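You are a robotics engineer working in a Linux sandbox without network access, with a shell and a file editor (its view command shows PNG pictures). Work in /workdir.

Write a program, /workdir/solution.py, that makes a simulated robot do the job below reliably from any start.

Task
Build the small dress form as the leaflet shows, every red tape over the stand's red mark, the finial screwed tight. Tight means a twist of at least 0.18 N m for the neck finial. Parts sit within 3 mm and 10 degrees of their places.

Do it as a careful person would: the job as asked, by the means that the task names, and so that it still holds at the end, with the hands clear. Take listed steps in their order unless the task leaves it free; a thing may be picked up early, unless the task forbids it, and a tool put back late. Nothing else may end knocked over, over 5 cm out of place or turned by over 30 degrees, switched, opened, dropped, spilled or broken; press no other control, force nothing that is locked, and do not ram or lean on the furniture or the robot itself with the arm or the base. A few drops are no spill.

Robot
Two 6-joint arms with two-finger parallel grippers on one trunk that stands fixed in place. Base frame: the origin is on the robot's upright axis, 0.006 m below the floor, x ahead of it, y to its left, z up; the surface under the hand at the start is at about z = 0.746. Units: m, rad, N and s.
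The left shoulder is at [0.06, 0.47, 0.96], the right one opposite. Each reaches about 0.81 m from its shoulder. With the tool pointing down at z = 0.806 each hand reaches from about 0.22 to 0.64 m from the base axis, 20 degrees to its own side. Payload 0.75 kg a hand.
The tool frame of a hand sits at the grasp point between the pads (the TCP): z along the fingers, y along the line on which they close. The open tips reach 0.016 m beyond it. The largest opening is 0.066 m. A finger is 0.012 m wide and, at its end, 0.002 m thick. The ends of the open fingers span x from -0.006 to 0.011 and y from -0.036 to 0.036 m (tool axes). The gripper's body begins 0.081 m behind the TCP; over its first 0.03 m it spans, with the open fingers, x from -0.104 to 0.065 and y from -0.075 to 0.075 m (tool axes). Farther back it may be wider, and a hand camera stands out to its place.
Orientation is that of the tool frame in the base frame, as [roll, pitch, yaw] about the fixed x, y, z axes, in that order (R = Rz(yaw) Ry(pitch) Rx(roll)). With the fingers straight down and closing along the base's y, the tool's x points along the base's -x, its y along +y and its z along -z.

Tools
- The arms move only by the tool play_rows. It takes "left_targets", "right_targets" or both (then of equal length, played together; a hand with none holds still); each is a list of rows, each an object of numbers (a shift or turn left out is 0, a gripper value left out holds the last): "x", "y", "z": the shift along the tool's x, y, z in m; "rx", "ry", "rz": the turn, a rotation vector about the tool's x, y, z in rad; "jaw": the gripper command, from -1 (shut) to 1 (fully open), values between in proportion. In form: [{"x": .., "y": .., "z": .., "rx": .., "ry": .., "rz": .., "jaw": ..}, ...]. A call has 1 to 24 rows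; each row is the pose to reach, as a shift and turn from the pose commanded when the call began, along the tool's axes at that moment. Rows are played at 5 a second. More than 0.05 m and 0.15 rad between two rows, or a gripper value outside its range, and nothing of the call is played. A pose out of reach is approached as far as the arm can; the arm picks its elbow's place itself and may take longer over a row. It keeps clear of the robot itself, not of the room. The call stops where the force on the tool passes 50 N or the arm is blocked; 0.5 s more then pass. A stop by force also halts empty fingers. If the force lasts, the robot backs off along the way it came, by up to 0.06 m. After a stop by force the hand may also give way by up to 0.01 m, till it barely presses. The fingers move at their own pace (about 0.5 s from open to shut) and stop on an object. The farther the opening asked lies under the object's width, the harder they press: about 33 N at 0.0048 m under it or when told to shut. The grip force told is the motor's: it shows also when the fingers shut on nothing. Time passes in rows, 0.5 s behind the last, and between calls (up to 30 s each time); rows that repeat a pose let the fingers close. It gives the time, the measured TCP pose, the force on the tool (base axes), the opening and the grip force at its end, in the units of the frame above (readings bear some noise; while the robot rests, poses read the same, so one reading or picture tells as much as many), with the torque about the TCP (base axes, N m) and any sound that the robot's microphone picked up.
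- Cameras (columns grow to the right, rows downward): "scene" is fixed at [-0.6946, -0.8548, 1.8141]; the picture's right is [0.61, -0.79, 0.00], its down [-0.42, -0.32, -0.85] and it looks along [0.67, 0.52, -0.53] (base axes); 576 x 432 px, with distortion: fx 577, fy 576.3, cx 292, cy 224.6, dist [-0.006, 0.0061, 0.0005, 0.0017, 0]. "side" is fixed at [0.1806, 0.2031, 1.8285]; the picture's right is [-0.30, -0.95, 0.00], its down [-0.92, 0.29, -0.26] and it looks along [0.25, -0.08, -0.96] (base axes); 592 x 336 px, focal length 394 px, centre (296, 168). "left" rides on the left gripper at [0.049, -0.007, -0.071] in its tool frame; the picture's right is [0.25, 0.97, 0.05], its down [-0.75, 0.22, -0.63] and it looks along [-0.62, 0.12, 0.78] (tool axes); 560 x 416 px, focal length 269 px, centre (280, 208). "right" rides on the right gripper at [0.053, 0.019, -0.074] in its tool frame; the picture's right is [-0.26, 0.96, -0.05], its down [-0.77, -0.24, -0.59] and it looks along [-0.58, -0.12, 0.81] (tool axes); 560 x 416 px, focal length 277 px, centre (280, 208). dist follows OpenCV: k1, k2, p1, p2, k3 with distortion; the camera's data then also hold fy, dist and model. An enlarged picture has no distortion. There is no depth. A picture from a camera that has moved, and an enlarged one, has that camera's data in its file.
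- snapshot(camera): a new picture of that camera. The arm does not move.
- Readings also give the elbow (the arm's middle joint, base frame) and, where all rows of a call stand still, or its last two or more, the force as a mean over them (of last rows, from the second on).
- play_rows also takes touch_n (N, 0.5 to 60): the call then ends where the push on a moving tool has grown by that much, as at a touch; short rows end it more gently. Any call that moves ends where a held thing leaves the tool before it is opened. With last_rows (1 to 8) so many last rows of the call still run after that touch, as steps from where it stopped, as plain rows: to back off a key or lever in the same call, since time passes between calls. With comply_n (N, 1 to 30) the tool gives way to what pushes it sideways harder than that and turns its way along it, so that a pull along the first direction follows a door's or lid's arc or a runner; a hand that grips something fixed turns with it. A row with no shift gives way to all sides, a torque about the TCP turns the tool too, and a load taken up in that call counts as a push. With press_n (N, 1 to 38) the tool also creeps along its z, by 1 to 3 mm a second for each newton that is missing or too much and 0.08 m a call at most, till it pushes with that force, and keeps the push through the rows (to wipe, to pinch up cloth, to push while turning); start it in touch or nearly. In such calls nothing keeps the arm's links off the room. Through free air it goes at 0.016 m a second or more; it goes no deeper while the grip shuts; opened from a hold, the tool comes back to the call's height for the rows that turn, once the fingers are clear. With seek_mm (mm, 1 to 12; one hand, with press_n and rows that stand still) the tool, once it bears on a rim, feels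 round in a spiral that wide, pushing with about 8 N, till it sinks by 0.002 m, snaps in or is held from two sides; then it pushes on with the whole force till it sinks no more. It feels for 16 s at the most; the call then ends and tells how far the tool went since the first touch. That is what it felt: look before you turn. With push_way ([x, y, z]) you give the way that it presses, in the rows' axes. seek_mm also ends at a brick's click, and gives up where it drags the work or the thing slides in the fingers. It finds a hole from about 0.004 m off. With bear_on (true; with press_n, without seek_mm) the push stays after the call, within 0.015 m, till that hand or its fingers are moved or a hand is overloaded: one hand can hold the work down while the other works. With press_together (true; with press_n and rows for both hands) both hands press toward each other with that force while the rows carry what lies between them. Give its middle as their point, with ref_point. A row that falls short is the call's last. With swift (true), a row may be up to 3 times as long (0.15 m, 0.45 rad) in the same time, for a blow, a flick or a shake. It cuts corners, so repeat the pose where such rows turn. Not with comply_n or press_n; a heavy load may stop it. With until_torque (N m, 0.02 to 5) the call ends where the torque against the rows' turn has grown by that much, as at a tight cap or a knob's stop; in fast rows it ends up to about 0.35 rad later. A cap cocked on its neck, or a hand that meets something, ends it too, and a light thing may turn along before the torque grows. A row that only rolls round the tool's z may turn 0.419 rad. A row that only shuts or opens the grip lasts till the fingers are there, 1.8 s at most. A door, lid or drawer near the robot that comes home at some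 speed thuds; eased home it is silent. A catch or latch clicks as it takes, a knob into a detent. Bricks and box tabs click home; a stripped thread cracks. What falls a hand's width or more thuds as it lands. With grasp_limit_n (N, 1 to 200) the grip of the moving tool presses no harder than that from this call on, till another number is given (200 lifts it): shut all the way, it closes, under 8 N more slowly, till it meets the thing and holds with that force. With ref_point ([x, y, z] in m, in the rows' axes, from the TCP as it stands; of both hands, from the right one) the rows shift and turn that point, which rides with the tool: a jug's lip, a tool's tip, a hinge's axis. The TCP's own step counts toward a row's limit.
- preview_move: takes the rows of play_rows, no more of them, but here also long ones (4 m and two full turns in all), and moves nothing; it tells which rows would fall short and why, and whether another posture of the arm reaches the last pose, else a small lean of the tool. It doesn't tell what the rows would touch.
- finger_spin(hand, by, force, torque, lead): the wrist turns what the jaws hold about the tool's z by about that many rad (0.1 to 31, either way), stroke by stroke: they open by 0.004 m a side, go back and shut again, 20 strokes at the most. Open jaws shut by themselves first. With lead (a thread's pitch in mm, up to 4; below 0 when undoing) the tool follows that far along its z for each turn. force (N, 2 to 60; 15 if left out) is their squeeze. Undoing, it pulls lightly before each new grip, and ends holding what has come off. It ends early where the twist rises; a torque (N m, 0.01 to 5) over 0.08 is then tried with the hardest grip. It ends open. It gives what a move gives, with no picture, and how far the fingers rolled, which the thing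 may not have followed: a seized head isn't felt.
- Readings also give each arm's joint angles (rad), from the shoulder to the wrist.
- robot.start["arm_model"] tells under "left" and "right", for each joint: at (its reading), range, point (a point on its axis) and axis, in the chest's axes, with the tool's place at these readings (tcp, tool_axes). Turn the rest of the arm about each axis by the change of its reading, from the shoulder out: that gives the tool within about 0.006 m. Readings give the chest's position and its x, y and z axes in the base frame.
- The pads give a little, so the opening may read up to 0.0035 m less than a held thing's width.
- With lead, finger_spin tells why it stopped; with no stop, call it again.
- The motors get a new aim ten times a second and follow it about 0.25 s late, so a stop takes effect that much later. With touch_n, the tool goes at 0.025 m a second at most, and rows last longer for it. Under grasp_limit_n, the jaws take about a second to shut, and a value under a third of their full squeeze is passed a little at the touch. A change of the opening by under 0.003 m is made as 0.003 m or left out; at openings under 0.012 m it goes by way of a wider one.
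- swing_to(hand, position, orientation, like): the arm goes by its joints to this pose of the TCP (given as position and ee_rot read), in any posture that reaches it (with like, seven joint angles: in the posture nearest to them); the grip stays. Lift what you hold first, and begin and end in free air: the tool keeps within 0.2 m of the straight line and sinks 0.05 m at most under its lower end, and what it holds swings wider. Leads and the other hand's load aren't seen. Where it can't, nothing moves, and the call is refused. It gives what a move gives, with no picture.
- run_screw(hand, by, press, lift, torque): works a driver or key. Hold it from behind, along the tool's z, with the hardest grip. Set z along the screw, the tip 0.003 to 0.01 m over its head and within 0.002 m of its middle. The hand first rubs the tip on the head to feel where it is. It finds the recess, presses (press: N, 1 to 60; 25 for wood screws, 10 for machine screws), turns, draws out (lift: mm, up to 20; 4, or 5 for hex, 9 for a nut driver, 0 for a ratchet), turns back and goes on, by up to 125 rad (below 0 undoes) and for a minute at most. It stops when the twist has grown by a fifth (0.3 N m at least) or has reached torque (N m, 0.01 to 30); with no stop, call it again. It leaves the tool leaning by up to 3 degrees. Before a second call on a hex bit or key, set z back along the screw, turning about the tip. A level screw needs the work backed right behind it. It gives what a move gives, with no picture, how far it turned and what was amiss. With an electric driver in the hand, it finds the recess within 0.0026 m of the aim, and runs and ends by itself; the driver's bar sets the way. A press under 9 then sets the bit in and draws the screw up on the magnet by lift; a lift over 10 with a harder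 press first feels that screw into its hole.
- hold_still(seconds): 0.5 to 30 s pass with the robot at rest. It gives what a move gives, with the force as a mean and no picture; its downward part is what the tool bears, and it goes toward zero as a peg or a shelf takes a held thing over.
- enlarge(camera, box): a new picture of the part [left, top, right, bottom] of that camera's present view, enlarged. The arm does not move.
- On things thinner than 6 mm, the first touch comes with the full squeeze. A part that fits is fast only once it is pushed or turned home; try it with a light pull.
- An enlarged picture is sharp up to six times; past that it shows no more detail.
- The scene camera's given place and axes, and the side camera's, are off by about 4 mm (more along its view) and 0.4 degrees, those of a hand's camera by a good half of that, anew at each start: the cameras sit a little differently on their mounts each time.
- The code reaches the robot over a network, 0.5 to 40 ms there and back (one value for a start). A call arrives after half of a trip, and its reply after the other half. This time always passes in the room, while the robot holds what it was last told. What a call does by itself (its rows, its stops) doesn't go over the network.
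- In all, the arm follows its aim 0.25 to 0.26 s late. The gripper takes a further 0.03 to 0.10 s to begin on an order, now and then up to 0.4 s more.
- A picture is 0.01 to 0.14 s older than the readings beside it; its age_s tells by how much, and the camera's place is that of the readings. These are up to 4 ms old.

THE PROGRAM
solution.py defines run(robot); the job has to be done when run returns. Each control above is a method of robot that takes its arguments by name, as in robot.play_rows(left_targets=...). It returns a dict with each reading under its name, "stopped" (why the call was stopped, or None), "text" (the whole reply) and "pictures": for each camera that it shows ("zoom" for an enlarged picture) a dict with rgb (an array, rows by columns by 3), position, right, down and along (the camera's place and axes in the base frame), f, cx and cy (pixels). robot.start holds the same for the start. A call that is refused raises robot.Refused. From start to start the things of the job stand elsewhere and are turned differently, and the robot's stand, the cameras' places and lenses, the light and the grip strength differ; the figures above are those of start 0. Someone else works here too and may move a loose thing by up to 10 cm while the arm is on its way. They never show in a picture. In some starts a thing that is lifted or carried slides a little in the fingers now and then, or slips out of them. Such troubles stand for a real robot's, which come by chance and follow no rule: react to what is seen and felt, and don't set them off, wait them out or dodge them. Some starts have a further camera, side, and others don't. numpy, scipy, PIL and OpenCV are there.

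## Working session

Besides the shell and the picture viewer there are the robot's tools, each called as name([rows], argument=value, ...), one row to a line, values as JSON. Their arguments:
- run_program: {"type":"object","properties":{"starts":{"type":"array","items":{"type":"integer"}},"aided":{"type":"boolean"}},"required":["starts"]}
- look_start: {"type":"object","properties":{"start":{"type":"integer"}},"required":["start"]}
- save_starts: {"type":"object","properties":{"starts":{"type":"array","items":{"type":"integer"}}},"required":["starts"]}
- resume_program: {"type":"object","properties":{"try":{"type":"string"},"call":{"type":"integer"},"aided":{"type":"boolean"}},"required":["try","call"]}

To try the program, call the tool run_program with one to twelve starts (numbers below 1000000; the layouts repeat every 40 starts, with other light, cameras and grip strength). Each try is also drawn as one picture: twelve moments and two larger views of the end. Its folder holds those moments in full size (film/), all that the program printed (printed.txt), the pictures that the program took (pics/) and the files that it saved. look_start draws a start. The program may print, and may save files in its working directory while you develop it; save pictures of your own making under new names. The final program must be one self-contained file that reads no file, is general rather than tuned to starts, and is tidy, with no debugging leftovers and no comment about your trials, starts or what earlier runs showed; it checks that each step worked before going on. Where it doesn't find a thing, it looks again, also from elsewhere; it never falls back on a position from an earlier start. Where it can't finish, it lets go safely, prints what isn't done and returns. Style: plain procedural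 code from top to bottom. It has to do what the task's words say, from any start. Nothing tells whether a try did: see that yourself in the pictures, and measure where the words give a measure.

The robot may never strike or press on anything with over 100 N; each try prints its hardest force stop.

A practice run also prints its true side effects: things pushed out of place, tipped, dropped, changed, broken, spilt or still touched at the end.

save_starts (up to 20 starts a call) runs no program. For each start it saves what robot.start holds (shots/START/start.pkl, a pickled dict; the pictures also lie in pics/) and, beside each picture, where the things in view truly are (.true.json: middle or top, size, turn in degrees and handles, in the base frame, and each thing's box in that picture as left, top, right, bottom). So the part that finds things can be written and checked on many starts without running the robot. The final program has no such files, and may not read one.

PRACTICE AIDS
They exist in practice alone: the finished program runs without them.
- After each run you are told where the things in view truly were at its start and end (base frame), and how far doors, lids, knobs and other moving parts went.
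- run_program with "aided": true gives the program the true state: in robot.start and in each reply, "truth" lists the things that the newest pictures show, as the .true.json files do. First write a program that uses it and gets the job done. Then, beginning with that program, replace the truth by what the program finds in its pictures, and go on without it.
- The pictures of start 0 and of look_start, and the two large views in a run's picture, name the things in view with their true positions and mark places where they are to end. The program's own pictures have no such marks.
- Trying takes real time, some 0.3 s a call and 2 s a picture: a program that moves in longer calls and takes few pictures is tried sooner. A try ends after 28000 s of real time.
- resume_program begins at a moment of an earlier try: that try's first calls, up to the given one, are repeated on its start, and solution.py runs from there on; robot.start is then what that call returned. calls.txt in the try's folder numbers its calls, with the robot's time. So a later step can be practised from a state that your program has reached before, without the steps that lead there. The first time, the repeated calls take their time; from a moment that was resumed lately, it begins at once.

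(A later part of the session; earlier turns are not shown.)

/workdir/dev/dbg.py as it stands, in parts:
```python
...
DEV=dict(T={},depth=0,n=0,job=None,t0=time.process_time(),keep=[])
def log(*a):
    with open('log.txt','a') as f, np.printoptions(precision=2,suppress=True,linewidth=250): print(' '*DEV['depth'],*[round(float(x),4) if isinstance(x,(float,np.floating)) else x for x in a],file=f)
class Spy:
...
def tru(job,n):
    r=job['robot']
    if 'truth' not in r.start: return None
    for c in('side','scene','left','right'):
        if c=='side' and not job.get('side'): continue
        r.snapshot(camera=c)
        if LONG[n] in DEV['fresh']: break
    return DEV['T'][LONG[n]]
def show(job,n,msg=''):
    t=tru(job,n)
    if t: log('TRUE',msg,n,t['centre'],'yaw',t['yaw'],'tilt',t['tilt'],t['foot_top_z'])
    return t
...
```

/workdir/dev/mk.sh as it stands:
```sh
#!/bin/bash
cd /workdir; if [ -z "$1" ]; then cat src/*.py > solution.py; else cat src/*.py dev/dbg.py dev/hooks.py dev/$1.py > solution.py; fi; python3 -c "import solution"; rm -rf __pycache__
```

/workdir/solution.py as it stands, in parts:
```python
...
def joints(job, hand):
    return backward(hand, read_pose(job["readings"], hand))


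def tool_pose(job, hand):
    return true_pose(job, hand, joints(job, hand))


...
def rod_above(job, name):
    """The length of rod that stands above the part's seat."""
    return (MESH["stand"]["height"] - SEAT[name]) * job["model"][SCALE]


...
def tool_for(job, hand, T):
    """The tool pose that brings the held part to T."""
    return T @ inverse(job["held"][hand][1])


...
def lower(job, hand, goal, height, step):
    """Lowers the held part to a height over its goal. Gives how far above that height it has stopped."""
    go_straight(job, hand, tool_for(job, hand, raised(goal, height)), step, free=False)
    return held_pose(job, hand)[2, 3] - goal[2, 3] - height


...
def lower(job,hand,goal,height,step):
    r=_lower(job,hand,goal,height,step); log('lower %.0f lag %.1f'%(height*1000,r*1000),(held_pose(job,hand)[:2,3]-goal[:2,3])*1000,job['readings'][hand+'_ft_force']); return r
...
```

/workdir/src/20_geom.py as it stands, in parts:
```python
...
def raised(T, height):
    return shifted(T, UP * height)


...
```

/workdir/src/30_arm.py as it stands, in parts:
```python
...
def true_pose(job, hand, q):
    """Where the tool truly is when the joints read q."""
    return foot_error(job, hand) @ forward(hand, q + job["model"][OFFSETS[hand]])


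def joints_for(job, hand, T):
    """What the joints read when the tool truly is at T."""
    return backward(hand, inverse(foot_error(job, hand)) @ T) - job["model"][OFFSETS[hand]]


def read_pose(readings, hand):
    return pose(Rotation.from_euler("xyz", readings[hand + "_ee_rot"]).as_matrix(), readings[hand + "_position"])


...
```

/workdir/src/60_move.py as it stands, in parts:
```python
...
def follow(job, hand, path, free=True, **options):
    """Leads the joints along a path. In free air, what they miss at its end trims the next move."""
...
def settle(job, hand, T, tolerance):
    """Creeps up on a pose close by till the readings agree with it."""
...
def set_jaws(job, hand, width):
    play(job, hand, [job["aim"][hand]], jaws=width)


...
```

```bash
cd /workdir && cat runs/019_start6/log.txt | cut -c1-220 | tail -n 120; tail -5 runs/019_start6/calls.txt; ls runs/019_start6
```

```text
 > survey call 7 t 18 cpu 0
 scale 1.0414 n 31
 > make_sure_of stand call 123 t 100 cpu 21
 > make_sure_of column call 123 t 100 cpu 21
 > make_sure_of hip call 123 t 100 cpu 21
 > make_sure_of waist call 123 t 100 cpu 21
 > make_sure_of bust call 123 t 100 cpu 21
 > make_sure_of shoulder call 123 t 100 cpu 21
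 > make_sure_of neck call 123 t 100 cpu 21
  confirm right neck False 0.65 1.0 misfit 0.4 [  5.6   5.4  -0.3 -89.9   0. ]
  confirm right neck False 0.65 1.0 misfit 0.4 [  5.6   5.4  -0.3 -89.9   0. ]
  confirm right neck False 0.63 1.0 misfit 0.4 [  5.6   5.4  -0.3 -89.9   0. ]
  > find neck call 131 t 122 cpu 21
  confirm left neck True 0.91 1.0 misfit 0.5 [ 5.7  5.7 -0.4  0.5  0. ]
 > make_sure_of finial call 144 t 148 cpu 22
 > take left column call 144 t 148 cpu 22
  confirm left column True 0.97 1.0 misfit 1.9 [-0.6  7.9 -0.4 -0.   0. ]
  in hand column 0.86 0.88 opening 0.052 moved [ 0.6 -0.8  0.6 -0.5 -0.5 -0. ] err [-0.2  7.3  0.2 -0.   0. ]
  in hand column 0.92 0.53 opening 0.0276 moved [-1.  -0.7 -0.4 -0.4  0.6  0. ] err [-0.6  6.7 -1.1 -0.   1. ]
 > thread_on left call 157 t 166 cpu 23
  > hover_over_rod left call 157 t 166 cpu 23
   > look_at_stand call 157 t 166 cpu 23
    confirm left stand False 0.99 0.18 misfit 1.9 [0.5 4.8 0.  0.4 0. ]
   < FALSE look_at_stand
   in hand column 0.91 0.53 opening 0.0276 moved [-0.   0.3 -0.1 -0.1  0.1  0.8] err [ 1.7  5.2  0.1 -0.   2. ]
  AT TIP call 166 read miss [ 0.07 -0.28] part err [ 2.5  5.7 -0.2 -0.   1. ] stand err [0.5 4.8 0.  0.4 0. ]
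  lower 218 lag 1.0 [-0.1  -0.02] [1.0, 0.0, 3.2]
  lower 170 lag 2.4 [ 0.4 -0.5] [2.7, 0.1, 2.3]
  lower 120 lag 0.5 [ 0.29 -0.54] [1.4, 0.7, 2.9]
  lower 70 lag 2.0 [-0.18 -1.09] [3.3, -0.8, 2.3]
  lower 20 lag 0.8 [ 0.78 -1.37] [-0.4, 0.1, 0.5]
  lower -6 lag 5.2 [ 0.82 -1.88] [-4.4, 4.0, 12.1]
 TRUE  column [0.383, 0.271, 0.791] yaw 135.0 tilt 0 [0.768, 0.815]
 > take left hip call 179 t 205 cpu 23
  confirm left hip True 0.91 1.0 misfit 0.5 [ 4.4  5.1 -0.5 -0.3  0. ]
  in hand hip 0.87 0.75 opening 0.0655 moved [-0.2  0.3  0.1 -0.1  0.2  1. ] err [ 4.3  5.4 -0.4  0.7  0. ]
  in hand hip 0.91 0.62 opening 0.0547 moved [ 0.5  1.1  0.2 -0.1 -0.1 -0.1] err [ 4.5  5.7 -0.6  0.8  0. ]
 > thread_on left call 190 t 221 cpu 23
  > hover_over_rod left call 190 t 221 cpu 23
   > look_at_stand call 190 t 221 cpu 23
    confirm left stand False 0.8 0.12 misfit 0.5 [1.5 6.8 0.  0.4 0. ]
   < FALSE look_at_stand
   in hand hip 0.86 0.62 opening 0.0547 moved [ 0.1 -0.5 -0.2  0.1  0.   0. ] err [ 0.5  5.9 -0.7  1.3  0. ]
  AT TIP call 201 read miss [ 0.15 -0.08] part err [ 0.6  5.9 -0.4  1.4  0. ] stand err [1.5 6.8 0.  0.4 0. ]
  lower 171 lag 2.0 [ 0.27 -0.83] [-2.6, -0.6, 2.4]
  lower 123 lag 2.2 [ 1.05 -1.68] [-0.4, -1.0, 0.5]
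  lower 73 lag 4.0 [ 1.53 -2.47] [1.2, -2.2, 0.1]
  lower 23 lag 1.0 [ 1.21 -1.61] [-1.1, -0.4, 0.1]
  lower -6 lag 5.3 [ 2.51 -1.88] [-2.3, 0.0, 8.0]
 TRUE  hip [0.384, 0.271, 0.838] yaw 61.0 tilt 0 [0.815, 0.861]
 > take left waist call 213 t 256 cpu 24
  confirm left waist True 0.96 1.0 misfit 1.0 [-1.3  5.6 -0.5  0.9  0. ]
  in hand waist 0.98 0.89 opening 0.0658 moved [-0.2 -0.   0.6  0.   0.1 -0.1] err [-1.5  5.6  0.1  0.8  0. ]
  in hand waist 0.99 0.68 opening 0.0414 moved [ 0.9  1.2 -0.2 -0.1  0.2 -0. ] err [-1.9  5.6 -0.7  0.3  0. ]
 > thread_on left call 229 t 282 cpu 24
  > hover_over_rod left call 229 t 282 cpu 24
   > look_at_stand call 229 t 282 cpu 24
    confirm left stand True 0.96 0.34 misfit 10.7 [ 0.5  5.6 -0.6  0.8  0. ]
   in hand waist 0.97 0.7 opening 0.0414 moved [-0.4 -0.3  0.1 -0.   0.1  0.2] err [0.9 5.6 0.1 1.  0. ]
  AT TIP call 239 read miss [ 0.24 -0.18] part err [ 0.8  6.  -0.7  0.8  0. ] stand err [ 0.5  5.6 -0.6  0.8  0. ]
  lower 124 lag 0.8 [0.42 0.24] [0.7, -0.1, 2.6]
  lower 76 lag 0.5 [0.12 0.64] [1.8, -1.6, 1.6]
  lower 26 lag -0.7 [ 0.77 -0.7 ] [-1.4, 0.0, 1.8]
  lower -6 lag 6.0 [ 0.85 -0.37] [-4.2, -0.3, 10.6]
 TRUE  waist [0.385, 0.27, 0.883] yaw 60.0 tilt 0 [0.861, 0.904]
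 > take left bust call 250 t 318 cpu 24
  confirm left bust True 0.92 1.0 misfit 1.5 [ 2.1  7.3 -0.8  1.   0. ]
  in hand bust 0.84 0.83 opening 0.066 moved [-0.1 -0.2  0.3 -0.1  0.   0.3] err [ 2.1  7.2 -0.5  1.4  0. ]
  in hand bust 0.89 0.62 opening 0.0508 moved [-0.4 -0.6  0.7 -0.1  0.1 -0.1] err [ 1.7  7.7 -0.7  0.6  1. ]
 > thread_on left call 259 t 333 cpu 25
  > hover_over_rod left call 259 t 333 cpu 25
   > look_at_stand call 259 t 333 cpu 25
    confirm left stand True 0.94 0.43 misfit 10.5 [ 1.2  6.6 -0.4  0.9  0. ]
   in hand bust 0.88 0.6 opening 0.0508 moved [ 0.5  0.1 -0.  -0.  -0.   0.1] err [ 1.   5.7 -0.5  1.   0. ]
  AT TIP call 266 read miss [-0.3   0.26] part err [1.5 5.5 0.  0.8 0. ] stand err [ 1.2  6.6 -0.4  0.9  0. ]
  lower 81 lag 1.5 [ 0.46 -0.13] [0.8, -0.8, 2.1]
  lower 33 lag 0.5 [ 0.67 -0.62] [1.5, -0.7, 1.6]
  lower -6 lag 6.2 [ 0.91 -0.93] [-0.7, -1.8, 11.3]
 TRUE  bust [0.388, 0.268, 0.924] yaw 61.0 tilt 0 [0.904, 0.944]
 > take left shoulder call 276 t 357 cpu 25
  confirm left shoulder True 0.92 1.0 misfit 0.7 [-1.2  6.9 -0.5  1.1  0. ]
  in hand shoulder 0.96 1.0 opening 0.0658 moved [ 0.  -0.2  0.3  0.  -0.  -0.1] err [-1.2  6.8 -0.3  0.9  0. ]
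  in hand shoulder 0.87 0.78 opening 0.0453 moved [-0.4  1.3 -0.2 -0.  -0.2  0.2] err [-1.7  7.1 -0.2  1.3  0. ]
 > thread_on left call 286 t 372 cpu 25
  > hover_over_rod left call 286 t 372 cpu 25
   > look_at_stand call 286 t 372 cpu 25
    confirm left stand True 0.97 0.26 misfit 7.8 [ 0.8  6.8 -0.7  0.9  0. ]
   in hand shoulder 0.89 0.78 opening 0.0451 moved [-0.   0.1  0.2  0.1  0.1 -0.5] err [ 0.7  6.6 -0.4  0.3  1. ]
  AT TIP call 295 read miss [0.11 0.62] part err [ 0.4  7.2 -0.2 -0.1  0. ] stand err [ 0.8  6.8 -0.7  0.9  0. ]
  lower 42 lag -2.4 [-0.06  0.42] [1.8, 0.0, 1.4]
  lower -6 lag 6.2 [ 0.4  -0.34] [-0.6, 3.2, 20.9]
 TRUE  shoulder [0.386, 0.27, 0.961] yaw 62.0 tilt 0 [0.944, 0.978]
 > take left neck call 304 t 405 cpu 26
  confirm left neck True 0.95 1.0 misfit 3.0 [ 5.5  5.1 -1.4  0.8  0. ]
  in hand neck 0.94 1.0 opening 0.052 moved [ 0.3  0.1  0.8 -0.1  0.   0.2] err [ 5.8  5.2 -0.6  1.   0. ]
  in hand neck 0.88 0.63 opening 0.026 moved [ 0.   0.   0.2 -0.  -0.2  0.2] err [ 5.8  4.5 -0.5  1.   0. ]
 > thread_on left call 315 t 421 cpu 26
  > hover_over_rod left call 315 t 421 cpu 26
   > look_at_stand call 315 t 421 cpu 26
    confirm left stand False 0.99 0.21 misfit 3.0 [ 0.8  6.8 -0.7  0.9  0. ]
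   < FALSE look_at_stand
   in hand neck 0.9 0.63 opening 0.026 moved [0.1 0.1 0.3 0.5 0.1 0.1] err [ 1.3  5.6 -0.9  0.7  0. ]
  AT TIP call 324 read miss [-0.38  0.43] part err [1.4 6.3 0.1 0.9 1. ] stand err [ 0.8  6.8 -0.7  0.9  0. ]
  lower 7 lag 1.0 [ 0.83 -0.48] [0.0, 0.4, 3.0]
  lower -6 lag 6.3 [ 0.96 -1.1 ] [2.4, 4.3, 17.6]
 TRUE  neck [0.386, 0.27, 0.988] yaw 61.0 tilt 0 [0.978, 0.998]
 > take left finial call 333 t 454 cpu 26
  confirm left finial True 0.97 1.0 misfit 0.9 [ 1.8  4.6 -1.5  0.   0. ]
  in hand finial 0.89 1.0 opening 0.052 moved [ 0.  -0.1  0.5 -0.3  0.3  0.3] err [ 2.   4.5 -1.1  0.   0. ]
  in hand finial 0.95 0.43 opening 0.0244 moved [ 0.   0.5 -0.4  0.3 -0.3  0.2] err [ 2.6  4.7 -1.3  0.   0. ]
 > hover_over_rod left call 347 t 471 cpu 27
  > look_at_stand call 347 t 471 cpu 27
   confirm left stand False 0.95 0.23 misfit 0.9 [ 0.8  6.8 -0.7  0.9  0. ]
  < FALSE look_at_stand
  in hand finial 0.99 0.42 opening 0.0244 moved [-0.   0.1  0.5 -0.2  0.1 -0.1] err [ 1.6  5.7 -0.4  0.   0. ]
 AT TIP call 355 read miss [-0.12 -0.46] part err [ 1.7  6.4 -0.7  0.   0. ] stand err [ 0.8  6.8 -0.7  0.9  0. ]
353 482.7 s play_rows
354 483.9 s play_rows
355 484.8 s play_rows
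356 484.8 s snapshot
357 484.9 s snapshot
calls.txt
film
film.png
fits0.jpg
fits1.jpg
job.pkl
job0.pkl
log.txt
pics
printed.txt
solution.py
```

View /workdir/start0/pics/000_scene.png

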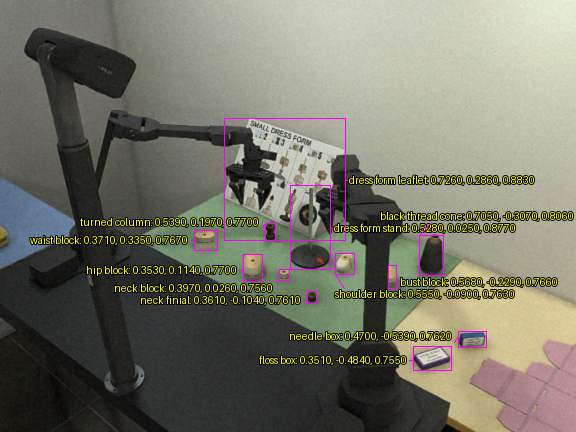

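```bash
cd /workdir && cat >> dev/dbg.py <<'EOF'
def resumed(robot,blob):
    import base64,zlib
    job=pickle.loads(zlib.decompress(base64.b85decode(blob))); job['room']=job['room'].astype(float)
    job['robot']=Spy(robot); DEV['job']=job; job['readings']=job['robot'].hold_still(seconds=0.5); return job
EOF
cat > dev/mkr.sh <<'EOF'
#!/bin/bash
# usage: mkr.sh test run [pkl]
cd /workdir; dev/mk.sh $1
python3 - <<PY
import pickle,zlib,base64,numpy as np
j=pickle.load(open('/workdir/runs/$2/${3:-job.pkl}','rb'))
j['room']=(np.round(np.minimum(j['room'].astype(float),0.12)*1000)/1000).astype(np.float16)
for h in j['lens']: j['lens'][h]=dict(j['lens'][h],rgb=np.zeros_like(j['lens'][h]['rgb']))
open('/workdir/solution.py','a').write('\nBLOB=%r\n'%base64.b85encode(zlib.compress(pickle.dumps(j),9)).decode())
PY
ls -la solution.py
EOF
chmod +x dev/mkr.sh
cat > dev/t9.py <<'EOF'
def state(job,h,msg):
    r=job['readings']; log(msg,'tool-goal',(tool_pose(job,h)[:3,3]-tool_for(job,h,job['goal'])[:3,3])*1000,'q6 %.2f'%joints(job,h)[5],'F',r[h+'_ft_force'],'T',r[h+'_torque'],'open',r[h+'_opening'],r[h+'_grasp_force']); show(job,'finial'); show(job,'stand')
def run(robot):
    job=resumed(robot,BLOB); h='left'; g=job['goal']; R=job['robot']
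    try:
        top=rod_above(job,'finial'); log('top',top); state(job,h,'start')
        for z in (top,top-0.003,top-0.006,top-0.009):
            lower(job,h,g,z,0.001); state(job,h,'low')
        for k in range(3):
            r=job['readings']=R.finger_spin(hand=h,by=20,force=15,torque=0.25,lead=1.0); log(r['text']); state(job,h,'spin')
            if r['stopped']: break
    except Exception: log(traceback.format_exc())
EOF
dev/mkr.sh t9 019_start6
```

```text
-rw-r--r-- 1 agent agent 303800 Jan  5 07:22 solution.py
```

resume_program(try="019_start6", call=357, aided=true)

```text
start 6: the program ran to its end; ended at 686 s after 24 calls; force stops 0; side effects: none; picture: runs/020_start6/film.png
truly, at the start (base frame, m): dress form stand middle [0.384, 0.273, 0.877], turned 62.0 degrees; turned column middle [0.563, 0.416, 0.77], turned 63.0 degrees; hip block middle [0.361, 0.005, 0.77], turned -8.0 degrees; waist block middle [0.389, 0.462, 0.768], turned -17.0 degrees; bust block middle [0.512, 0.182, 0.767], turned 57.0 degrees; shoulder block middle [0.484, 0.466, 0.764], turned -157.0 degrees; neck block middle [0.33, -0.151, 0.757], turned 122.0 degrees; neck finial middle [0.293, 0.122, 0.762], turned -2.0 degrees; grey thread cone middle [0.36, 0.64, 0.809], turned 29.0 degrees; dress form leaflet middle [0.709, 0.472, 0.89], turned -95.0 degrees; floss box middle [0.238, -0.328, 0.756], turned -22.0 degrees; needle box middle [0.406, -0.372, 0.754], turned 53.0 degrees
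truly, at the end (base frame, m): dress form stand middle [0.385, 0.27, 0.877], turned 61.0 degrees; turned column middle [0.385, 0.27, 0.791], turned 134.0 degrees; hip block middle [0.383, 0.272, 0.838], turned 61.0 degrees; waist block middle [0.384, 0.27, 0.883], turned 60.0 degrees; bust block middle [0.388, 0.268, 0.924], turned 61.0 degrees; shoulder block middle [0.385, 0.27, 0.961], turned 61.0 degrees; neck block middle [0.385, 0.27, 0.988], turned 61.0 degrees; neck finial middle [0.385, 0.27, 1.013], turned -154.0 degrees; pink mailer left wall top middle [0.311, -0.502, 0.748], turned to 0.0 degrees (shut 90.0, open 0.0); pink mailer left outer wall middle [0.307, -0.54, 0.748], turned to -0.0 degrees (shut 90.0, open 0.0); pink mailer left front ear middle [0.215, -0.543, 0.748], turned to -0.0 degrees (shut 90.0, open 0.0); pink mailer left inner wall middle [0.314, -0.465, 0.748], turned to 0.0 degrees (shut 90.0, open 0.0); dress form leaflet middle [0.709, 0.472, 0.89], turned -95.0 degrees; pink mailer left back ear middle [0.398, -0.56, 0.748], turned to 0.0 degrees (shut 90.0, open 0.0); grey thread cone middle [0.36, 0.64, 0.809], turned 29.0 degrees; pink mailer front wall middle [0.202, -0.663, 0.748], turned to 0.0 degrees (shut 90.0, open 0.0)
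truly, parts that move: pink mailer left outer wall turns from 90 (shut) to 0 (open) degrees: -0 at the start, -0 to -0 on the way, -0 at the end; pink mailer left inner wall turns from 90 (shut) to 0 (open) degrees: 0 at the start, 0 to 0 on the way, 0 at the end; pink mailer left back ear turns from 90 (shut) to 0 (open) degrees: 0 at the start, 0 to 0 on the way, 0 at the end; pink mailer front wall turns from 90 (shut) to 0 (open) degrees: 0 at the start, 0 to 0 on the way, 0 at the end; pink mailer left lid wing turns from 90 (shut) to 0 (open) degrees: 0 at the start, 0 to 0 on the way, 0 at the end; pink mailer back wall turns from 90 (shut) to 0 (open) degrees: -0 at the start, -0 to -0 on the way, -0 at the end; pink mailer lid turns from 90 (shut) to 0 (open) degrees: -0 at the start, -0 to -0 on the way, -0 at the end; pink mailer left wall top turns from 90 (shut) to 0 (open) degrees: 0 at the start, 0 to 0 on the way, 0 at the end
```

```bash
cd /workdir && cut -c1-400 runs/020_start6/log.txt | grep -v -e '^left_' -e '^right_' -e '^chest'
```

```text
 top 0.0094
 start tool-goal [ 0.01 -0.35 13.24] q6 1.59 F [4.6, -2.2, 2.2] T [0.05, 0.1, -0.01] open 0.0244 32.8
 TRUE  finial [0.384, 0.27, 1.026] yaw 59.0 tilt 0 [1.011, 1.04]
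 TRUE  stand [0.385, 0.27, 0.877] yaw 61.0 tilt 0 [0.747, 1.007]
 lower 9 lag -1.2 [ 0.67 -0.33] [4.0, -2.4, 2.4]
 low tool-goal [ 0.62 -0.35  8.17] q6 1.58 F [4.0, -2.4, 2.4] T [0.0, 0.15, -0.06] open 0.0244 33.2
 TRUE  finial [0.385, 0.271, 1.02] yaw 59.0 tilt 0 [1.006, 1.035]
 TRUE  stand [0.385, 0.27, 0.877] yaw 61.0 tilt 0 [0.747, 1.007]
 lower 6 lag 1.7 [ 0.67 -0.33] [3.9, -2.5, 2.7]
 low tool-goal [ 0.62 -0.35  8.07] q6 1.58 F [3.9, -2.5, 2.7] T [0.03, 0.12, 0.03] open 0.0244 32.7
 TRUE  finial [0.385, 0.271, 1.02] yaw 59.0 tilt 0 [1.006, 1.035]
 TRUE  stand [0.385, 0.27, 0.877] yaw 61.0 tilt 0 [0.747, 1.007]
 lower 3 lag 1.9 [ 1.09 -0.71] [5.8, -5.0, 6.0]
 low tool-goal [ 0.91 -0.66  5.29] q6 1.59 F [5.8, -5.0, 6.0] T [0.08, 0.19, 0.02] open 0.0244 33.1
 TRUE  finial [0.385, 0.27, 1.017] yaw 59.0 tilt 0 [1.003, 1.032]
 TRUE  stand [0.385, 0.27, 0.877] yaw 61.0 tilt 0 [0.747, 1.007]
 lower 0 lag 4.8 [ 1.42 -0.84] [1.0, -0.3, 15.8]
 low tool-goal [ 1.12 -0.78  5.12] q6 1.59 F [1.0, -0.3, 15.8] T [0.13, 0.15, 0.02] open 0.0244 33.0
 TRUE  finial [0.385, 0.27, 1.017] yaw 60.0 tilt 0 [1.003, 1.032]
 TRUE  stand [0.385, 0.27, 0.877] yaw 61.0 tilt 0 [0.747, 1.007]
 ODD 16 finger_spin {'fingers rolled': 7.994, 'strokes': 4}
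 time_s: 556.0
fingers rolled: 7.994
strokes: 4
 spin tool-goal [-0.23 -1.38 10.48] q6 -2.56 F [-1.6, 0.7, -1.9] T [-0.12, -0.13, -0.01] open 0.0655 0.0
 TRUE  finial [0.385, 0.27, 1.016] yaw -38.0 tilt 0 [1.002, 1.031]
 TRUE  stand [0.385, 0.27, 0.877] yaw 61.0 tilt 0 [0.747, 1.007]
 ODD 19 finger_spin {'fingers rolled': 8.378, 'strokes': 6}
 time_s: 622.7
fingers rolled: 8.378
strokes: 6
 spin tool-goal [-0.02 -1.49 10.21] q6 -2.69 F [-0.7, -0.6, -0.3] T [0.04, 0.1, -0.02] open 0.0584 0.0
 TRUE  finial [0.385, 0.27, 1.015] yaw -156.0 tilt 0 [1.0, 1.029]
 TRUE  stand [0.385, 0.27, 0.877] yaw 61.0 tilt 0 [0.747, 1.007]
 ODD 22 finger_spin {'fingers rolled': 12.566, 'strokes': 5}
 time_s: 686.2
fingers rolled: 12.566
strokes: 5
 spin tool-goal [-0.09 -1.22  7.07] q6 -2.98 F [1.4, -1.1, 0.2] T [-0.02, 0.01, 0.02] open 0.0655 0.1
 TRUE  finial [0.385, 0.27, 1.013] yaw -154.0 tilt 0 [0.998, 1.027]
 TRUE  stand [0.385, 0.27, 0.877] yaw 61.0 tilt 0 [0.747, 1.007]
```

View /workdir/runs/020_start6/film.png

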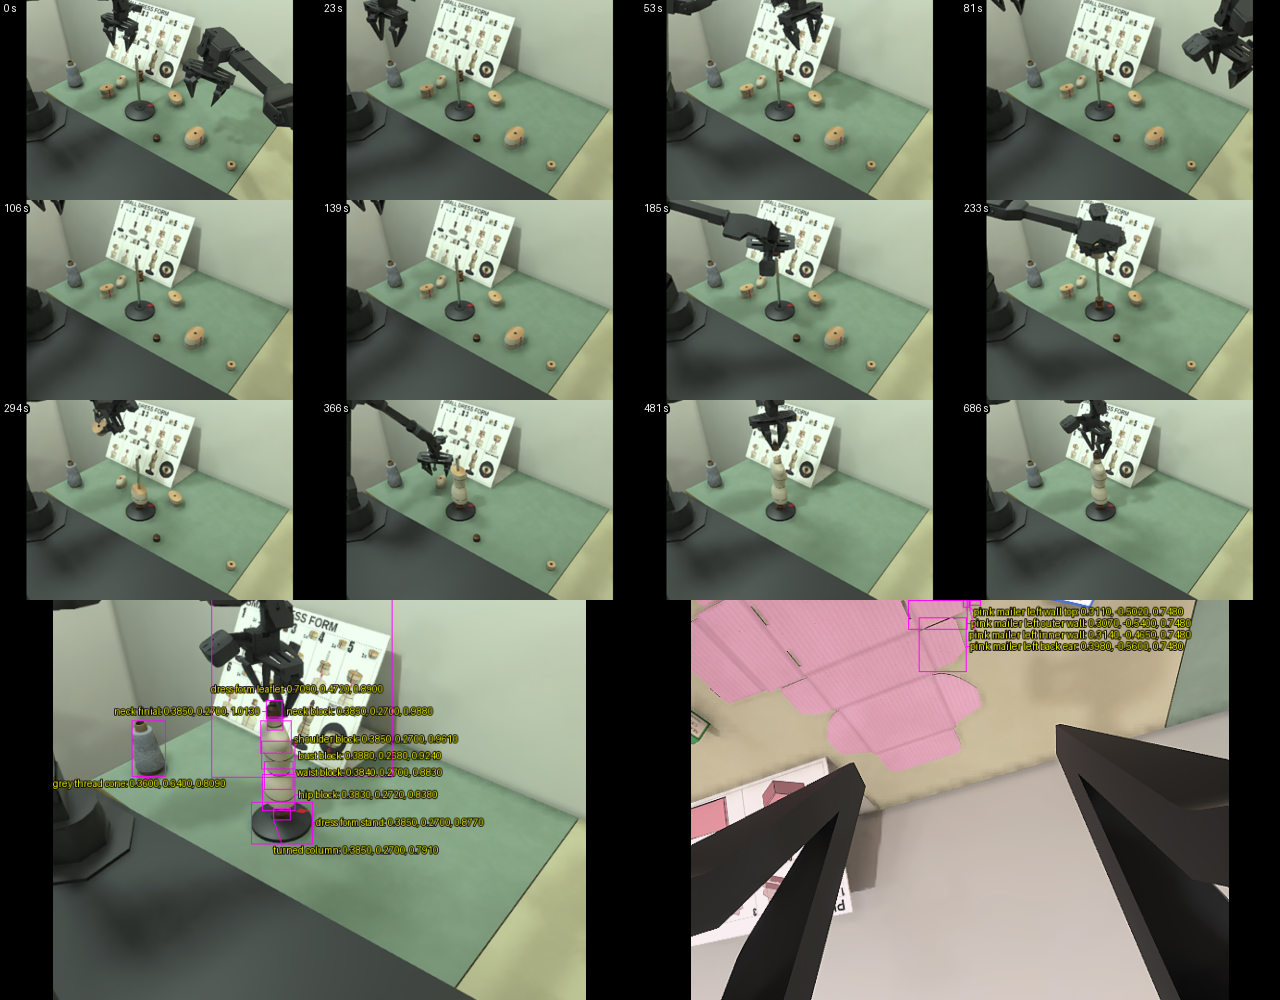

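```bash
cd /workdir && tail -3 runs/020_start6/calls.txt; grep -v -e '^left_' -e '^right_' -e '^chest' runs/020_start6/log.txt | tail -5; cat > dev/t9.py <<'EOF'
def state(job,h,msg):
    r=job['readings']; log(msg,'tool-goal',(tool_pose(job,h)[:3,3]-tool_for(job,h,job['goal'])[:3,3])*1000,'q6 %.2f'%joints(job,h)[5],'F',r[h+'_ft_force'],'T',r[h+'_torque'],'open',r[h+'_opening'],r[h+'_grasp_force']); show(job,'finial'); show(job,'stand')
def run(robot):
    job=resumed(robot,BLOB); h='left'; g=job['goal']; R=job['robot']
    try:
        top=rod_above(job,'finial'); log('top',top); state(job,h,'start')
        for k in range(3):
            r=job['readings']=R.finger_spin(hand=h,by=6,force=15,torque=0.25,lead=1.0); log(r['text']); state(job,h,'spin')
    except Exception: log(traceback.format_exc())
EOF
dev/mkr.sh t9 019_start6
```

```text
379 686.2 s finger_spin
380 686.3 s snapshot
381 686.3 s snapshot
fingers rolled: 12.566
strokes: 5
 spin tool-goal [-0.09 -1.22  7.07] q6 -2.98 F [1.4, -1.1, 0.2] T [-0.02, 0.01, 0.02] open 0.0655 0.1
 TRUE  finial [0.385, 0.27, 1.013] yaw -154.0 tilt 0 [0.998, 1.027]
 TRUE  stand [0.385, 0.27, 0.877] yaw 61.0 tilt 0 [0.747, 1.007]
-rw-r--r-- 1 agent agent 303655 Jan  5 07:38 solution.py
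```

resume_program(try="020_start6", call=381, aided=true)

```text
start 6: the program ran to its end; ended at 778 s after 12 calls; force stops 0; side effects: the hand isn't clear of df neck; picture: runs/021_start6/film.png
truly, at the start (base frame, m): dress form stand middle [0.384, 0.273, 0.877], turned 62.0 degrees; turned column middle [0.563, 0.416, 0.77], turned 63.0 degrees; hip block middle [0.361, 0.005, 0.77], turned -8.0 degrees; waist block middle [0.389, 0.462, 0.768], turned -17.0 degrees; bust block middle [0.512, 0.182, 0.767], turned 57.0 degrees; shoulder block middle [0.484, 0.466, 0.764], turned -157.0 degrees; neck block middle [0.33, -0.151, 0.757], turned 122.0 degrees; neck finial middle [0.293, 0.122, 0.762], turned -2.0 degrees; grey thread cone middle [0.36, 0.64, 0.809], turned 29.0 degrees; dress form leaflet middle [0.709, 0.472, 0.89], turned -95.0 degrees; floss box middle [0.238, -0.328, 0.756], turned -22.0 degrees; needle box middle [0.406, -0.372, 0.754], turned 53.0 degrees
truly, at the end (base frame, m): dress form stand middle [0.385, 0.27, 0.877], turned 59.0 degrees; turned column middle [0.385, 0.27, 0.791], turned 132.0 degrees; hip block middle [0.383, 0.272, 0.838], turned 59.0 degrees; waist block middle [0.384, 0.271, 0.883], turned 58.0 degrees; bust block middle [0.387, 0.268, 0.924], turned 59.0 degrees; shoulder block middle [0.385, 0.27, 0.961], turned 59.0 degrees; neck block middle [0.385, 0.27, 0.988], turned 59.0 degrees; neck finial middle [0.385, 0.27, 1.012], turned 27.0 degrees; pink mailer left wall top middle [0.311, -0.502, 0.748], turned to 0.0 degrees (shut 90.0, open 0.0); pink mailer left outer wall middle [0.307, -0.54, 0.748], turned to -0.0 degrees (shut 90.0, open 0.0); pink mailer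 left front ear middle [0.215, -0.543, 0.748], turned to -0.0 degrees (shut 90.0, open 0.0); pink mailer left inner wall middle [0.314, -0.465, 0.748], turned to 0.0 degrees (shut 90.0, open 0.0); dress form leaflet middle [0.709, 0.472, 0.89], turned -95.0 degrees; pink mailer left back ear middle [0.398, -0.56, 0.748], turned to 0.0 degrees (shut 90.0, open 0.0); grey thread cone middle [0.36, 0.64, 0.809], turned 29.0 degrees; pink mailer front wall middle [0.202, -0.663, 0.748], turned to 0.0 degrees (shut 90.0, open 0.0)
truly, parts that move: pink mailer left wall top turns from 90 (shut) to 0 (open) degrees: 0 at the start, 0 to 0 on the way, 0 at the end; pink mailer left outer wall turns from 90 (shut) to 0 (open) degrees: -0 at the start, -0 to -0 on the way, -0 at the end; pink mailer left front ear turns from 90 (shut) to 0 (open) degrees: -0 at the start, -0 to -0 on the way, -0 at the end; pink mailer left inner wall turns from 90 (shut) to 0 (open) degrees: 0 at the start, 0 to 0 on the way, 0 at the end; pink mailer left back ear turns from 90 (shut) to 0 (open) degrees: 0 at the start, 0 to 0 on the way, 0 at the end; pink mailer front wall turns from 90 (shut) to 0 (open) degrees: 0 at the start, 0 to 0 on the way, 0 at the end
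```

```bash
cd /workdir && cut -c1-600 runs/021_start6/log.txt | grep -v -e '^left_' -e '^right_' -e '^chest'; cat runs/021_start6/printed.txt
```

```text
 top 0.0094
 start tool-goal [ 0.11 -1.01  6.77] q6 -2.98 F [1.6, -0.7, 0.4] T [-0.05, 0.01, 0.01] open 0.0655 0.0
 TRUE  finial [0.385, 0.27, 1.013] yaw -154.0 tilt 0 [0.998, 1.027]
 TRUE  stand [0.385, 0.27, 0.877] yaw 61.0 tilt 0 [0.747, 1.007]
 ODD 4 finger_spin {'stopped': 'the twist at the wrist rose to the torque asked for', 'fingers rolled': 2.88, 'strokes': 4}
 time_s: 722.4
fingers rolled: 2.88
strokes: 4
stopped: the twist at the wrist rose to the torque asked for
 spin tool-goal [ 0.4  -1.01  6.77] q6 0.42 F [-1.2, 0.3, -1.5] T [-0.05, 0.03, -0.06] open 0.0391 0.0
 TRUE  finial [0.385, 0.27, 1.012] yaw 38.0 tilt 0 [0.998, 1.027]
 TRUE  stand [0.385, 0.27, 0.877] yaw 61.0 tilt 0 [0.747, 1.007]
 ODD 7 finger_spin {'stopped': 'the twist at the wrist rose to the torque asked for', 'fingers rolled': 3.56, 'strokes': 4}
 time_s: 749.5
fingers rolled: 3.56
strokes: 4
stopped: the twist at the wrist rose to the torque asked for
 spin tool-goal [ 0.31 -1.52  6.78] q6 0.00 F [-0.9, -0.5, -0.8] T [-0.02, -0.02, 0.02] open 0.0382 0.1
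 TRUE  finial [0.384, 0.27, 1.012] yaw 31.0 tilt 0 [0.998, 1.027]
 TRUE  stand [0.384, 0.27, 0.877] yaw 60.0 tilt 0 [0.747, 1.007]
 ODD 10 finger_spin {'stopped': 'the twist at the wrist rose to the torque asked for', 'fingers rolled': 3.159, 'strokes': 4}
 time_s: 777.5
fingers rolled: 3.159
strokes: 4
stopped: the twist at the wrist rose to the torque asked for
 spin tool-goal [ 1.11 -1.73  7.4 ] q6 -0.09 F [-0.7, 1.0, -0.9] T [-0.07, 0.01, -0.01] open 0.0382 0.1
 TRUE  finial [0.385, 0.27, 1.012] yaw 27.0 tilt 0 [0.998, 1.027]
 TRUE  stand [0.385, 0.27, 0.877] yaw 59.0 tilt 0 [0.747, 1.007]
```

```bash
cd /workdir && cat > dev/t9.py <<'EOF'
def state(job,h,msg):
    r=job['readings']; f=tru(job,'finial'); s=tru(job,'stand'); log(msg,(tool_pose(job,h)[:3,3]-tool_for(job,h,job['goal'])[:3,3])*1000,'q6 %.1f'%np.degrees(joints(job,h)[5]),'F',r[h+'_ft_force'],'T',r[h+'_torque'],'open',r[h+'_opening'],r[h+'_grasp_force'],'fin',f['yaw'],'stand',s['yaw'],s['tilt'],f['foot_top_z'])
def run(robot):
    job=resumed(robot,BLOB); h='left'; g=job['goal']; R=job['robot']
    try:
        state(job,h,'start')
        job['aim'][h]=raised(read_pose(job['readings'],h),0.006); aim=job['aim'][h]
        job['readings']=R.swing_to(hand=h,position=aim[:3,3].tolist(),orientation=Rotation.from_matrix(aim[:3,:3]).as_euler('xyz').tolist(),like=np.insert(joints(job,h),2,0).tolist()); state(job,h,'swung')
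        q=joints_for(job,h,tool_for(job,h,g)); q[5]=-2.5
        settle(job,h,true_pose(job,h,q),0.001); state(job,h,'settled'); set_jaws(job,h,0); state(job,h,'shut')
        q=joints_for(job,h,tool_for(job,h,raised(g,-0.008))); q[5]=-2.5
        follow(job,h,[q],free=False); state(job,h,'pressed')
        for d in [1.0,1.0,0.3,0.2]+[0.06]*22:
            q[5]+=d; follow(job,h,[q],free=False); state(job,h,'turn %.0f'%np.degrees(q[5]))
    except Exception: log(traceback.format_exc())
EOF
dev/mkr.sh t9 019_start6
```

```text
-rw-r--r-- 1 agent agent 304249 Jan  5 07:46 solution.py
```

resume_program(try="020_start6", call=381, aided=true)

```text
start 6: the program ran to its end; ended at 722 s after 93 calls; force stops 0; side effects: df finial is still touched; df finial was turned back after it was tightened; picture: runs/022_start6/film.png
truly, at the start (base frame, m): dress form stand middle [0.384, 0.273, 0.877], turned 62.0 degrees; turned column middle [0.563, 0.416, 0.77], turned 63.0 degrees; hip block middle [0.361, 0.005, 0.77], turned -8.0 degrees; waist block middle [0.389, 0.462, 0.768], turned -17.0 degrees; bust block middle [0.512, 0.182, 0.767], turned 57.0 degrees; shoulder block middle [0.484, 0.466, 0.764], turned -157.0 degrees; neck block middle [0.33, -0.151, 0.757], turned 122.0 degrees; neck finial middle [0.293, 0.122, 0.762], turned -2.0 degrees; grey thread cone middle [0.36, 0.64, 0.809], turned 29.0 degrees; dress form leaflet middle [0.709, 0.472, 0.89], turned -95.0 degrees; floss box middle [0.238, -0.328, 0.756], turned -22.0 degrees; needle box middle [0.406, -0.372, 0.754], turned 53.0 degrees
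truly, at the end (base frame, m): dress form stand middle [0.385, 0.27, 0.877], turned 61.0 degrees; turned column middle [0.385, 0.27, 0.791], turned 134.0 degrees; hip block middle [0.383, 0.272, 0.838], turned 61.0 degrees; waist block middle [0.384, 0.271, 0.883], turned 60.0 degrees; bust block middle [0.387, 0.268, 0.924], turned 61.0 degrees; shoulder block middle [0.385, 0.27, 0.961], turned 61.0 degrees; neck block middle [0.385, 0.27, 0.988], turned 61.0 degrees; neck finial middle [0.385, 0.27, 1.013], turned 65.0 degrees; pink mailer left wall top middle [0.311, -0.502, 0.748], turned to 0.0 degrees (shut 90.0, open 0.0); pink mailer left outer wall middle [0.307, -0.54, 0.748], turned to -0.0 degrees (shut 90.0, open 0.0); pink mailer left front ear middle [0.215, -0.543, 0.748], turned to -0.0 degrees (shut 90.0, open 0.0); pink mailer left inner wall middle [0.314, -0.465, 0.748], turned to 0.0 degrees (shut 90.0, open 0.0); dress form leaflet middle [0.709, 0.472, 0.89], turned -95.0 degrees; grey thread cone middle [0.36, 0.64, 0.809], turned 29.0 degrees; pink mailer left back ear middle [0.398, -0.56, 0.748], turned to 0.0 degrees (shut 90.0, open 0.0); pink mailer front wall middle [0.202, -0.663, 0.748], turned to 0.0 degrees (shut 90.0, open 0.0)
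truly, parts that move: pink mailer left wall top turns from 90 (shut) to 0 (open) degrees: 0 at the start, 0 to 0 on the way, 0 at the end; pink mailer left outer wall turns from 90 (shut) to 0 (open) degrees: -0 at the start, -0 to -0 on the way, -0 at the end; pink mailer left front ear turns from 90 (shut) to 0 (open) degrees: -0 at the start, -0 to -0 on the way, -0 at the end; pink mailer left inner wall turns from 90 (shut) to 0 (open) degrees: 0 at the start, 0 to 0 on the way, 0 at the end; pink mailer left back ear turns from 90 (shut) to 0 (open) degrees: 0 at the start, 0 to 0 on the way, 0 at the end; pink mailer front wall turns from 90 (shut) to 0 (open) degrees: 0 at the start, 0 to 0 on the way, 0 at the end
```

```bash
cd /workdir && cut -c1-300 runs/022_start6/log.txt
```

```text
 start [ 0.11 -1.01  6.77] q6 -170.5 F [1.6, -0.7, 0.4] T [-0.05, 0.01, 0.01] open 0.0655 0.0 fin -154.0 stand 61.0 0 [0.998, 1.027]
 swung [-1.68  0.09  7.47] q6 -170.5 F [-5.7, 3.2, -2.5] T [-0.08, -0.07, -0.05] open 0.0655 0.0 fin -154.0 stand 61.0 0 [0.998, 1.027]
 settled [-0.17 -0.06  0.81] q6 -142.9 F [4.9, -4.4, 1.4] T [0.05, 0.08, 0.02] open 0.0655 0.0 fin -154.0 stand 61.0 0 [0.998, 1.027]
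 shut [-0.38 -0.86  0.76] q6 -143.0 F [5.5, -4.2, 0.6] T [-0.07, 0.08, -0.02] open 0.0251 33.2 fin -154.0 stand 61.0 0 [0.998, 1.027]
 pressed [ 0.01 -1.08  0.3 ] q6 -143.1 F [0.9, -1.4, 19.1] T [0.15, 0.17, 0.0] open 0.0251 33.3 fin -154.0 stand 61.0 0 [0.998, 1.027]
 turn -86 [ 0.39 -1.37 -0.14] q6 -86.0 F [-0.5, -1.5, 15.3] T [0.08, 0.02, -0.02] open 0.0251 33.1 fin -97.0 stand 61.0 0 [0.998, 1.027]
 turn -29 [ 0.69 -1.17 -0.13] q6 -28.7 F [2.8, -2.5, 11.8] T [0.02, -0.04, 0.0] open 0.0251 33.0 fin -39.0 stand 61.0 0 [0.998, 1.028]
 turn -11 [ 0.78 -1.07 -0.23] q6 -11.9 F [3.5, -4.3, 13.1] T [0.04, -0.01, -0.03] open 0.0251 32.9 fin -22.0 stand 61.0 0 [0.998, 1.028]
 turn 0 [ 0.89 -0.97 -0.22] q6 -0.1 F [2.0, -2.5, 14.1] T [0.03, -0.01, -0.04] open 0.0251 33.3 fin -11.0 stand 61.0 0 [0.998, 1.028]
 turn 3 [ 0.89 -0.98 -0.2 ] q6 3.2 F [1.5, -2.8, 13.0] T [0.01, -0.06, -0.04] open 0.0251 33.0 fin -8.0 stand 61.0 0 [0.998, 1.028]
 turn 7 [ 0.89 -0.97 -0.21] q6 6.6 F [1.1, -3.5, 11.7] T [0.0, -0.1, -0.01] open 0.0251 33.2 fin -4.0 stand 61.0 0 [0.998, 1.028]
 turn 10 [ 0.89 -0.98 -0.2 ] q6 10.3 F [0.7, -1.0, 11.6] T [-0.02, -0.16, -0.03] open 0.0251 32.6 fin 0.0 stand 61.0 0 [0.998, 1.028]
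 turn 14 [ 0.89 -0.87 -0.2 ] q6 13.5 F [1.7, -2.3, 12.1] T [-0.01, -0.03, -0.02] open 0.0251 33.0 fin 3.0 stand 61.0 0 [0.999, 1.028]
 turn 17 [ 0.9  -0.88 -0.29] q6 17.1 F [1.7, -2.7, 12.9] T [-0.04, -0.12, 0.01] open 0.0251 32.9 fin 6.0 stand 61.0 0 [0.999, 1.028]
 turn 21 [ 0.89 -0.87 -0.31] q6 20.7 F [2.1, -1.8, 10.8] T [0.05, -0.06, -0.04] open 0.0251 32.8 fin 10.0 stand 61.0 0 [0.999, 1.028]
 turn 24 [ 0.89 -0.67 -0.2 ] q6 24.1 F [-0.5, -0.3, 11.9] T [-0.02, -0.11, -0.03] open 0.0251 32.7 fin 13.0 stand 61.0 0 [0.999, 1.028]
 turn 28 [ 0.89 -0.67 -0.3 ] q6 27.5 F [0.0, -1.1, 12.0] T [-0.05, -0.16, -0.04] open 0.0251 32.4 fin 17.0 stand 61.0 0 [0.999, 1.028]
 turn 31 [ 0.89 -0.67 -0.29] q6 31.0 F [1.6, -1.7, 11.9] T [-0.04, -0.21, -0.01] open 0.0251 33.2 fin 20.0 stand 61.0 0 [0.999, 1.028]
 turn 34 [ 0.89 -0.67 -0.29] q6 34.4 F [0.5, -2.3, 12.5] T [0.0, -0.13, -0.06] open 0.0251 32.8 fin 24.0 stand 61.0 0 [0.999, 1.028]
 turn 38 [ 0.78 -0.56 -0.33] q6 37.3 F [0.4, -1.4, 12.1] T [0.05, -0.2, -0.05] open 0.0251 32.9 fin 27.0 stand 61.0 0 [0.999, 1.028]
 turn 41 [ 0.78 -0.56 -0.32] q6 41.2 F [2.9, -2.5, 13.1] T [0.13, 0.03, -0.06] open 0.0251 33.3 fin 31.0 stand 61.0 0 [0.999, 1.028]
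 turn 45 [ 0.78 -0.56 -0.32] q6 44.5 F [2.7, -3.1, 12.0] T [0.04, -0.1, -0.04] open 0.0251 32.8 fin 34.0 stand 61.0 0 [0.999, 1.028]
 turn 48 [ 0.78 -0.56 -0.32] q6 47.9 F [0.6, -0.5, 13.6] T [0.0, -0.02, 0.0] open 0.0251 32.8 fin 37.0 stand 61.0 0 [0.999, 1.028]
 turn 52 [ 0.8  -0.47 -0.29] q6 51.7 F [1.0, -1.3, 14.2] T [0.04, -0.06, -0.02] open 0.0251 33.3 fin 41.0 stand 61.0 0 [0.999, 1.028]
 turn 55 [ 0.79 -0.47 -0.39] q6 54.7 F [4.1, -1.3, 20.2] T [0.13, 0.13, -0.02] open 0.0251 33.2 fin 44.0 stand 61.0 0 [0.999, 1.028]
 turn 58 [ 0.79 -0.46 -0.41] q6 58.0 F [1.6, -1.3, 14.4] T [0.13, -0.16, -0.09] open 0.0251 33.4 fin 47.0 stand 61.0 0 [0.999, 1.028]
 turn 62 [ 0.79 -0.48 -0.38] q6 61.8 F [0.0, -0.3, 12.8] T [0.02, -0.07, -0.04] open 0.0251 33.2 fin 51.0 stand 61.0 0 [0.999, 1.028]
 turn 65 [ 0.68 -0.36 -0.41] q6 64.9 F [1.2, -1.4, 12.2] T [0.08, -0.12, -0.02] open 0.0251 33.2 fin 55.0 stand 61.0 0 [0.999, 1.028]
 turn 69 [ 0.68 -0.36 -0.52] q6 68.4 F [1.2, -1.7, 13.7] T [0.03, 0.09, -0.05] open 0.0251 33.1 fin 58.0 stand 61.0 0 [0.999, 1.028]
 turn 72 [ 0.68 -0.36 -0.52] q6 71.7 F [1.8, -1.9, 12.0] T [0.05, -0.02, -0.09] open 0.0251 33.7 fin 61.0 stand 61.0 0 [0.999, 1.028]
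 turn 76 [ 0.68 -0.36 -0.52] q6 75.3 F [2.1, -1.7, 13.2] T [0.01, -0.02, -0.04] open 0.0251 33.2 fin 65.0 stand 61.0 0 [0.999, 1.028]
```

```bash
cd /workdir && sed -i 's/q\[5\]=-2.5/q[5]=2.5/g; s/q\[5\]+=d/q[5]-=d/; s/\[0.06\]\*22/[0.06]*26/' dev/t9.py && sed -i "s/        settle(job,h,true_pose(job,h,q),0.001)/        follow(job,h,joint_line(joints(job,h),q,0.02)); settle(job,h,true_pose(job,h,q),0.001)/" dev/t9.py && dev/mkr.sh t9 019_start6
```

```text
-rw-r--r-- 1 agent agent 304295 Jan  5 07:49 solution.py
```

resume_program(try="020_start6", call=381, aided=true)

```text
start 6: the program ran to its end; ended at 737 s after 107 calls; force stops 0; side effects: df neck is still touched; df finial is still touched; picture: runs/023_start6/film.png
truly, at the start (base frame, m): dress form stand middle [0.384, 0.273, 0.877], turned 62.0 degrees; turned column middle [0.563, 0.416, 0.77], turned 63.0 degrees; hip block middle [0.361, 0.005, 0.77], turned -8.0 degrees; waist block middle [0.389, 0.462, 0.768], turned -17.0 degrees; bust block middle [0.512, 0.182, 0.767], turned 57.0 degrees; shoulder block middle [0.484, 0.466, 0.764], turned -157.0 degrees; neck block middle [0.33, -0.151, 0.757], turned 122.0 degrees; neck finial middle [0.293, 0.122, 0.762], turned -2.0 degrees; grey thread cone middle [0.36, 0.64, 0.809], turned 29.0 degrees; dress form leaflet middle [0.709, 0.472, 0.89], turned -95.0 degrees; floss box middle [0.238, -0.328, 0.756], turned -22.0 degrees; needle box middle [0.406, -0.372, 0.754], turned 53.0 degrees
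truly, at the end (base frame, m): dress form stand middle [0.383, 0.268, 0.877], turned 59.0 degrees; turned column middle [0.384, 0.268, 0.791], turned 132.0 degrees; hip block middle [0.381, 0.27, 0.838], turned 58.0 degrees; waist block middle [0.382, 0.269, 0.883], turned 57.0 degrees; bust block middle [0.386, 0.267, 0.924], turned 58.0 degrees; shoulder block middle [0.384, 0.268, 0.961], turned 58.0 degrees; neck block middle [0.383, 0.269, 0.988], turned 57.0 degrees; neck finial middle [0.383, 0.269, 1.012], turned 17.0 degrees; pink mailer left wall top middle [0.311, -0.502, 0.748], turned to 0.0 degrees (shut 90.0, open 0.0); pink mailer left outer wall middle [0.307, -0.54, 0.748], turned to -0.0 degrees (shut 90.0, open 0.0); pink mailer left front ear middle [0.215, -0.543, 0.748], turned to -0.0 degrees (shut 90.0, open 0.0); dress form leaflet middle [0.709, 0.472, 0.89], turned -95.0 degrees; pink mailer left inner wall middle [0.314, -0.465, 0.748], turned to 0.0 degrees (shut 90.0, open 0.0); grey thread cone middle [0.36, 0.64, 0.809], turned 29.0 degrees; pink mailer left back ear middle [0.398, -0.56, 0.748], turned to 0.0 degrees (shut 90.0, open 0.0); pink mailer front wall middle [0.202, -0.663, 0.748], turned to 0.0 degrees (shut 90.0, open 0.0)
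truly, parts that move: pink mailer left wall top turns from 90 (shut) to 0 (open) degrees: 0 at the start, 0 to 0 on the way, 0 at the end; pink mailer left outer wall turns from 90 (shut) to 0 (open) degrees: -0 at the start, -0 to -0 on the way, -0 at the end; pink mailer left front ear turns from 90 (shut) to 0 (open) degrees: -0 at the start, -0 to -0 on the way, -0 at the end; pink mailer left inner wall turns from 90 (shut) to 0 (open) degrees: 0 at the start, 0 to 0 on the way, 0 at the end; pink mailer left back ear turns from 90 (shut) to 0 (open) degrees: 0 at the start, 0 to 0 on the way, 0 at the end; pink mailer front wall turns from 90 (shut) to 0 (open) degrees: 0 at the start, 0 to 0 on the way, 0 at the end
```

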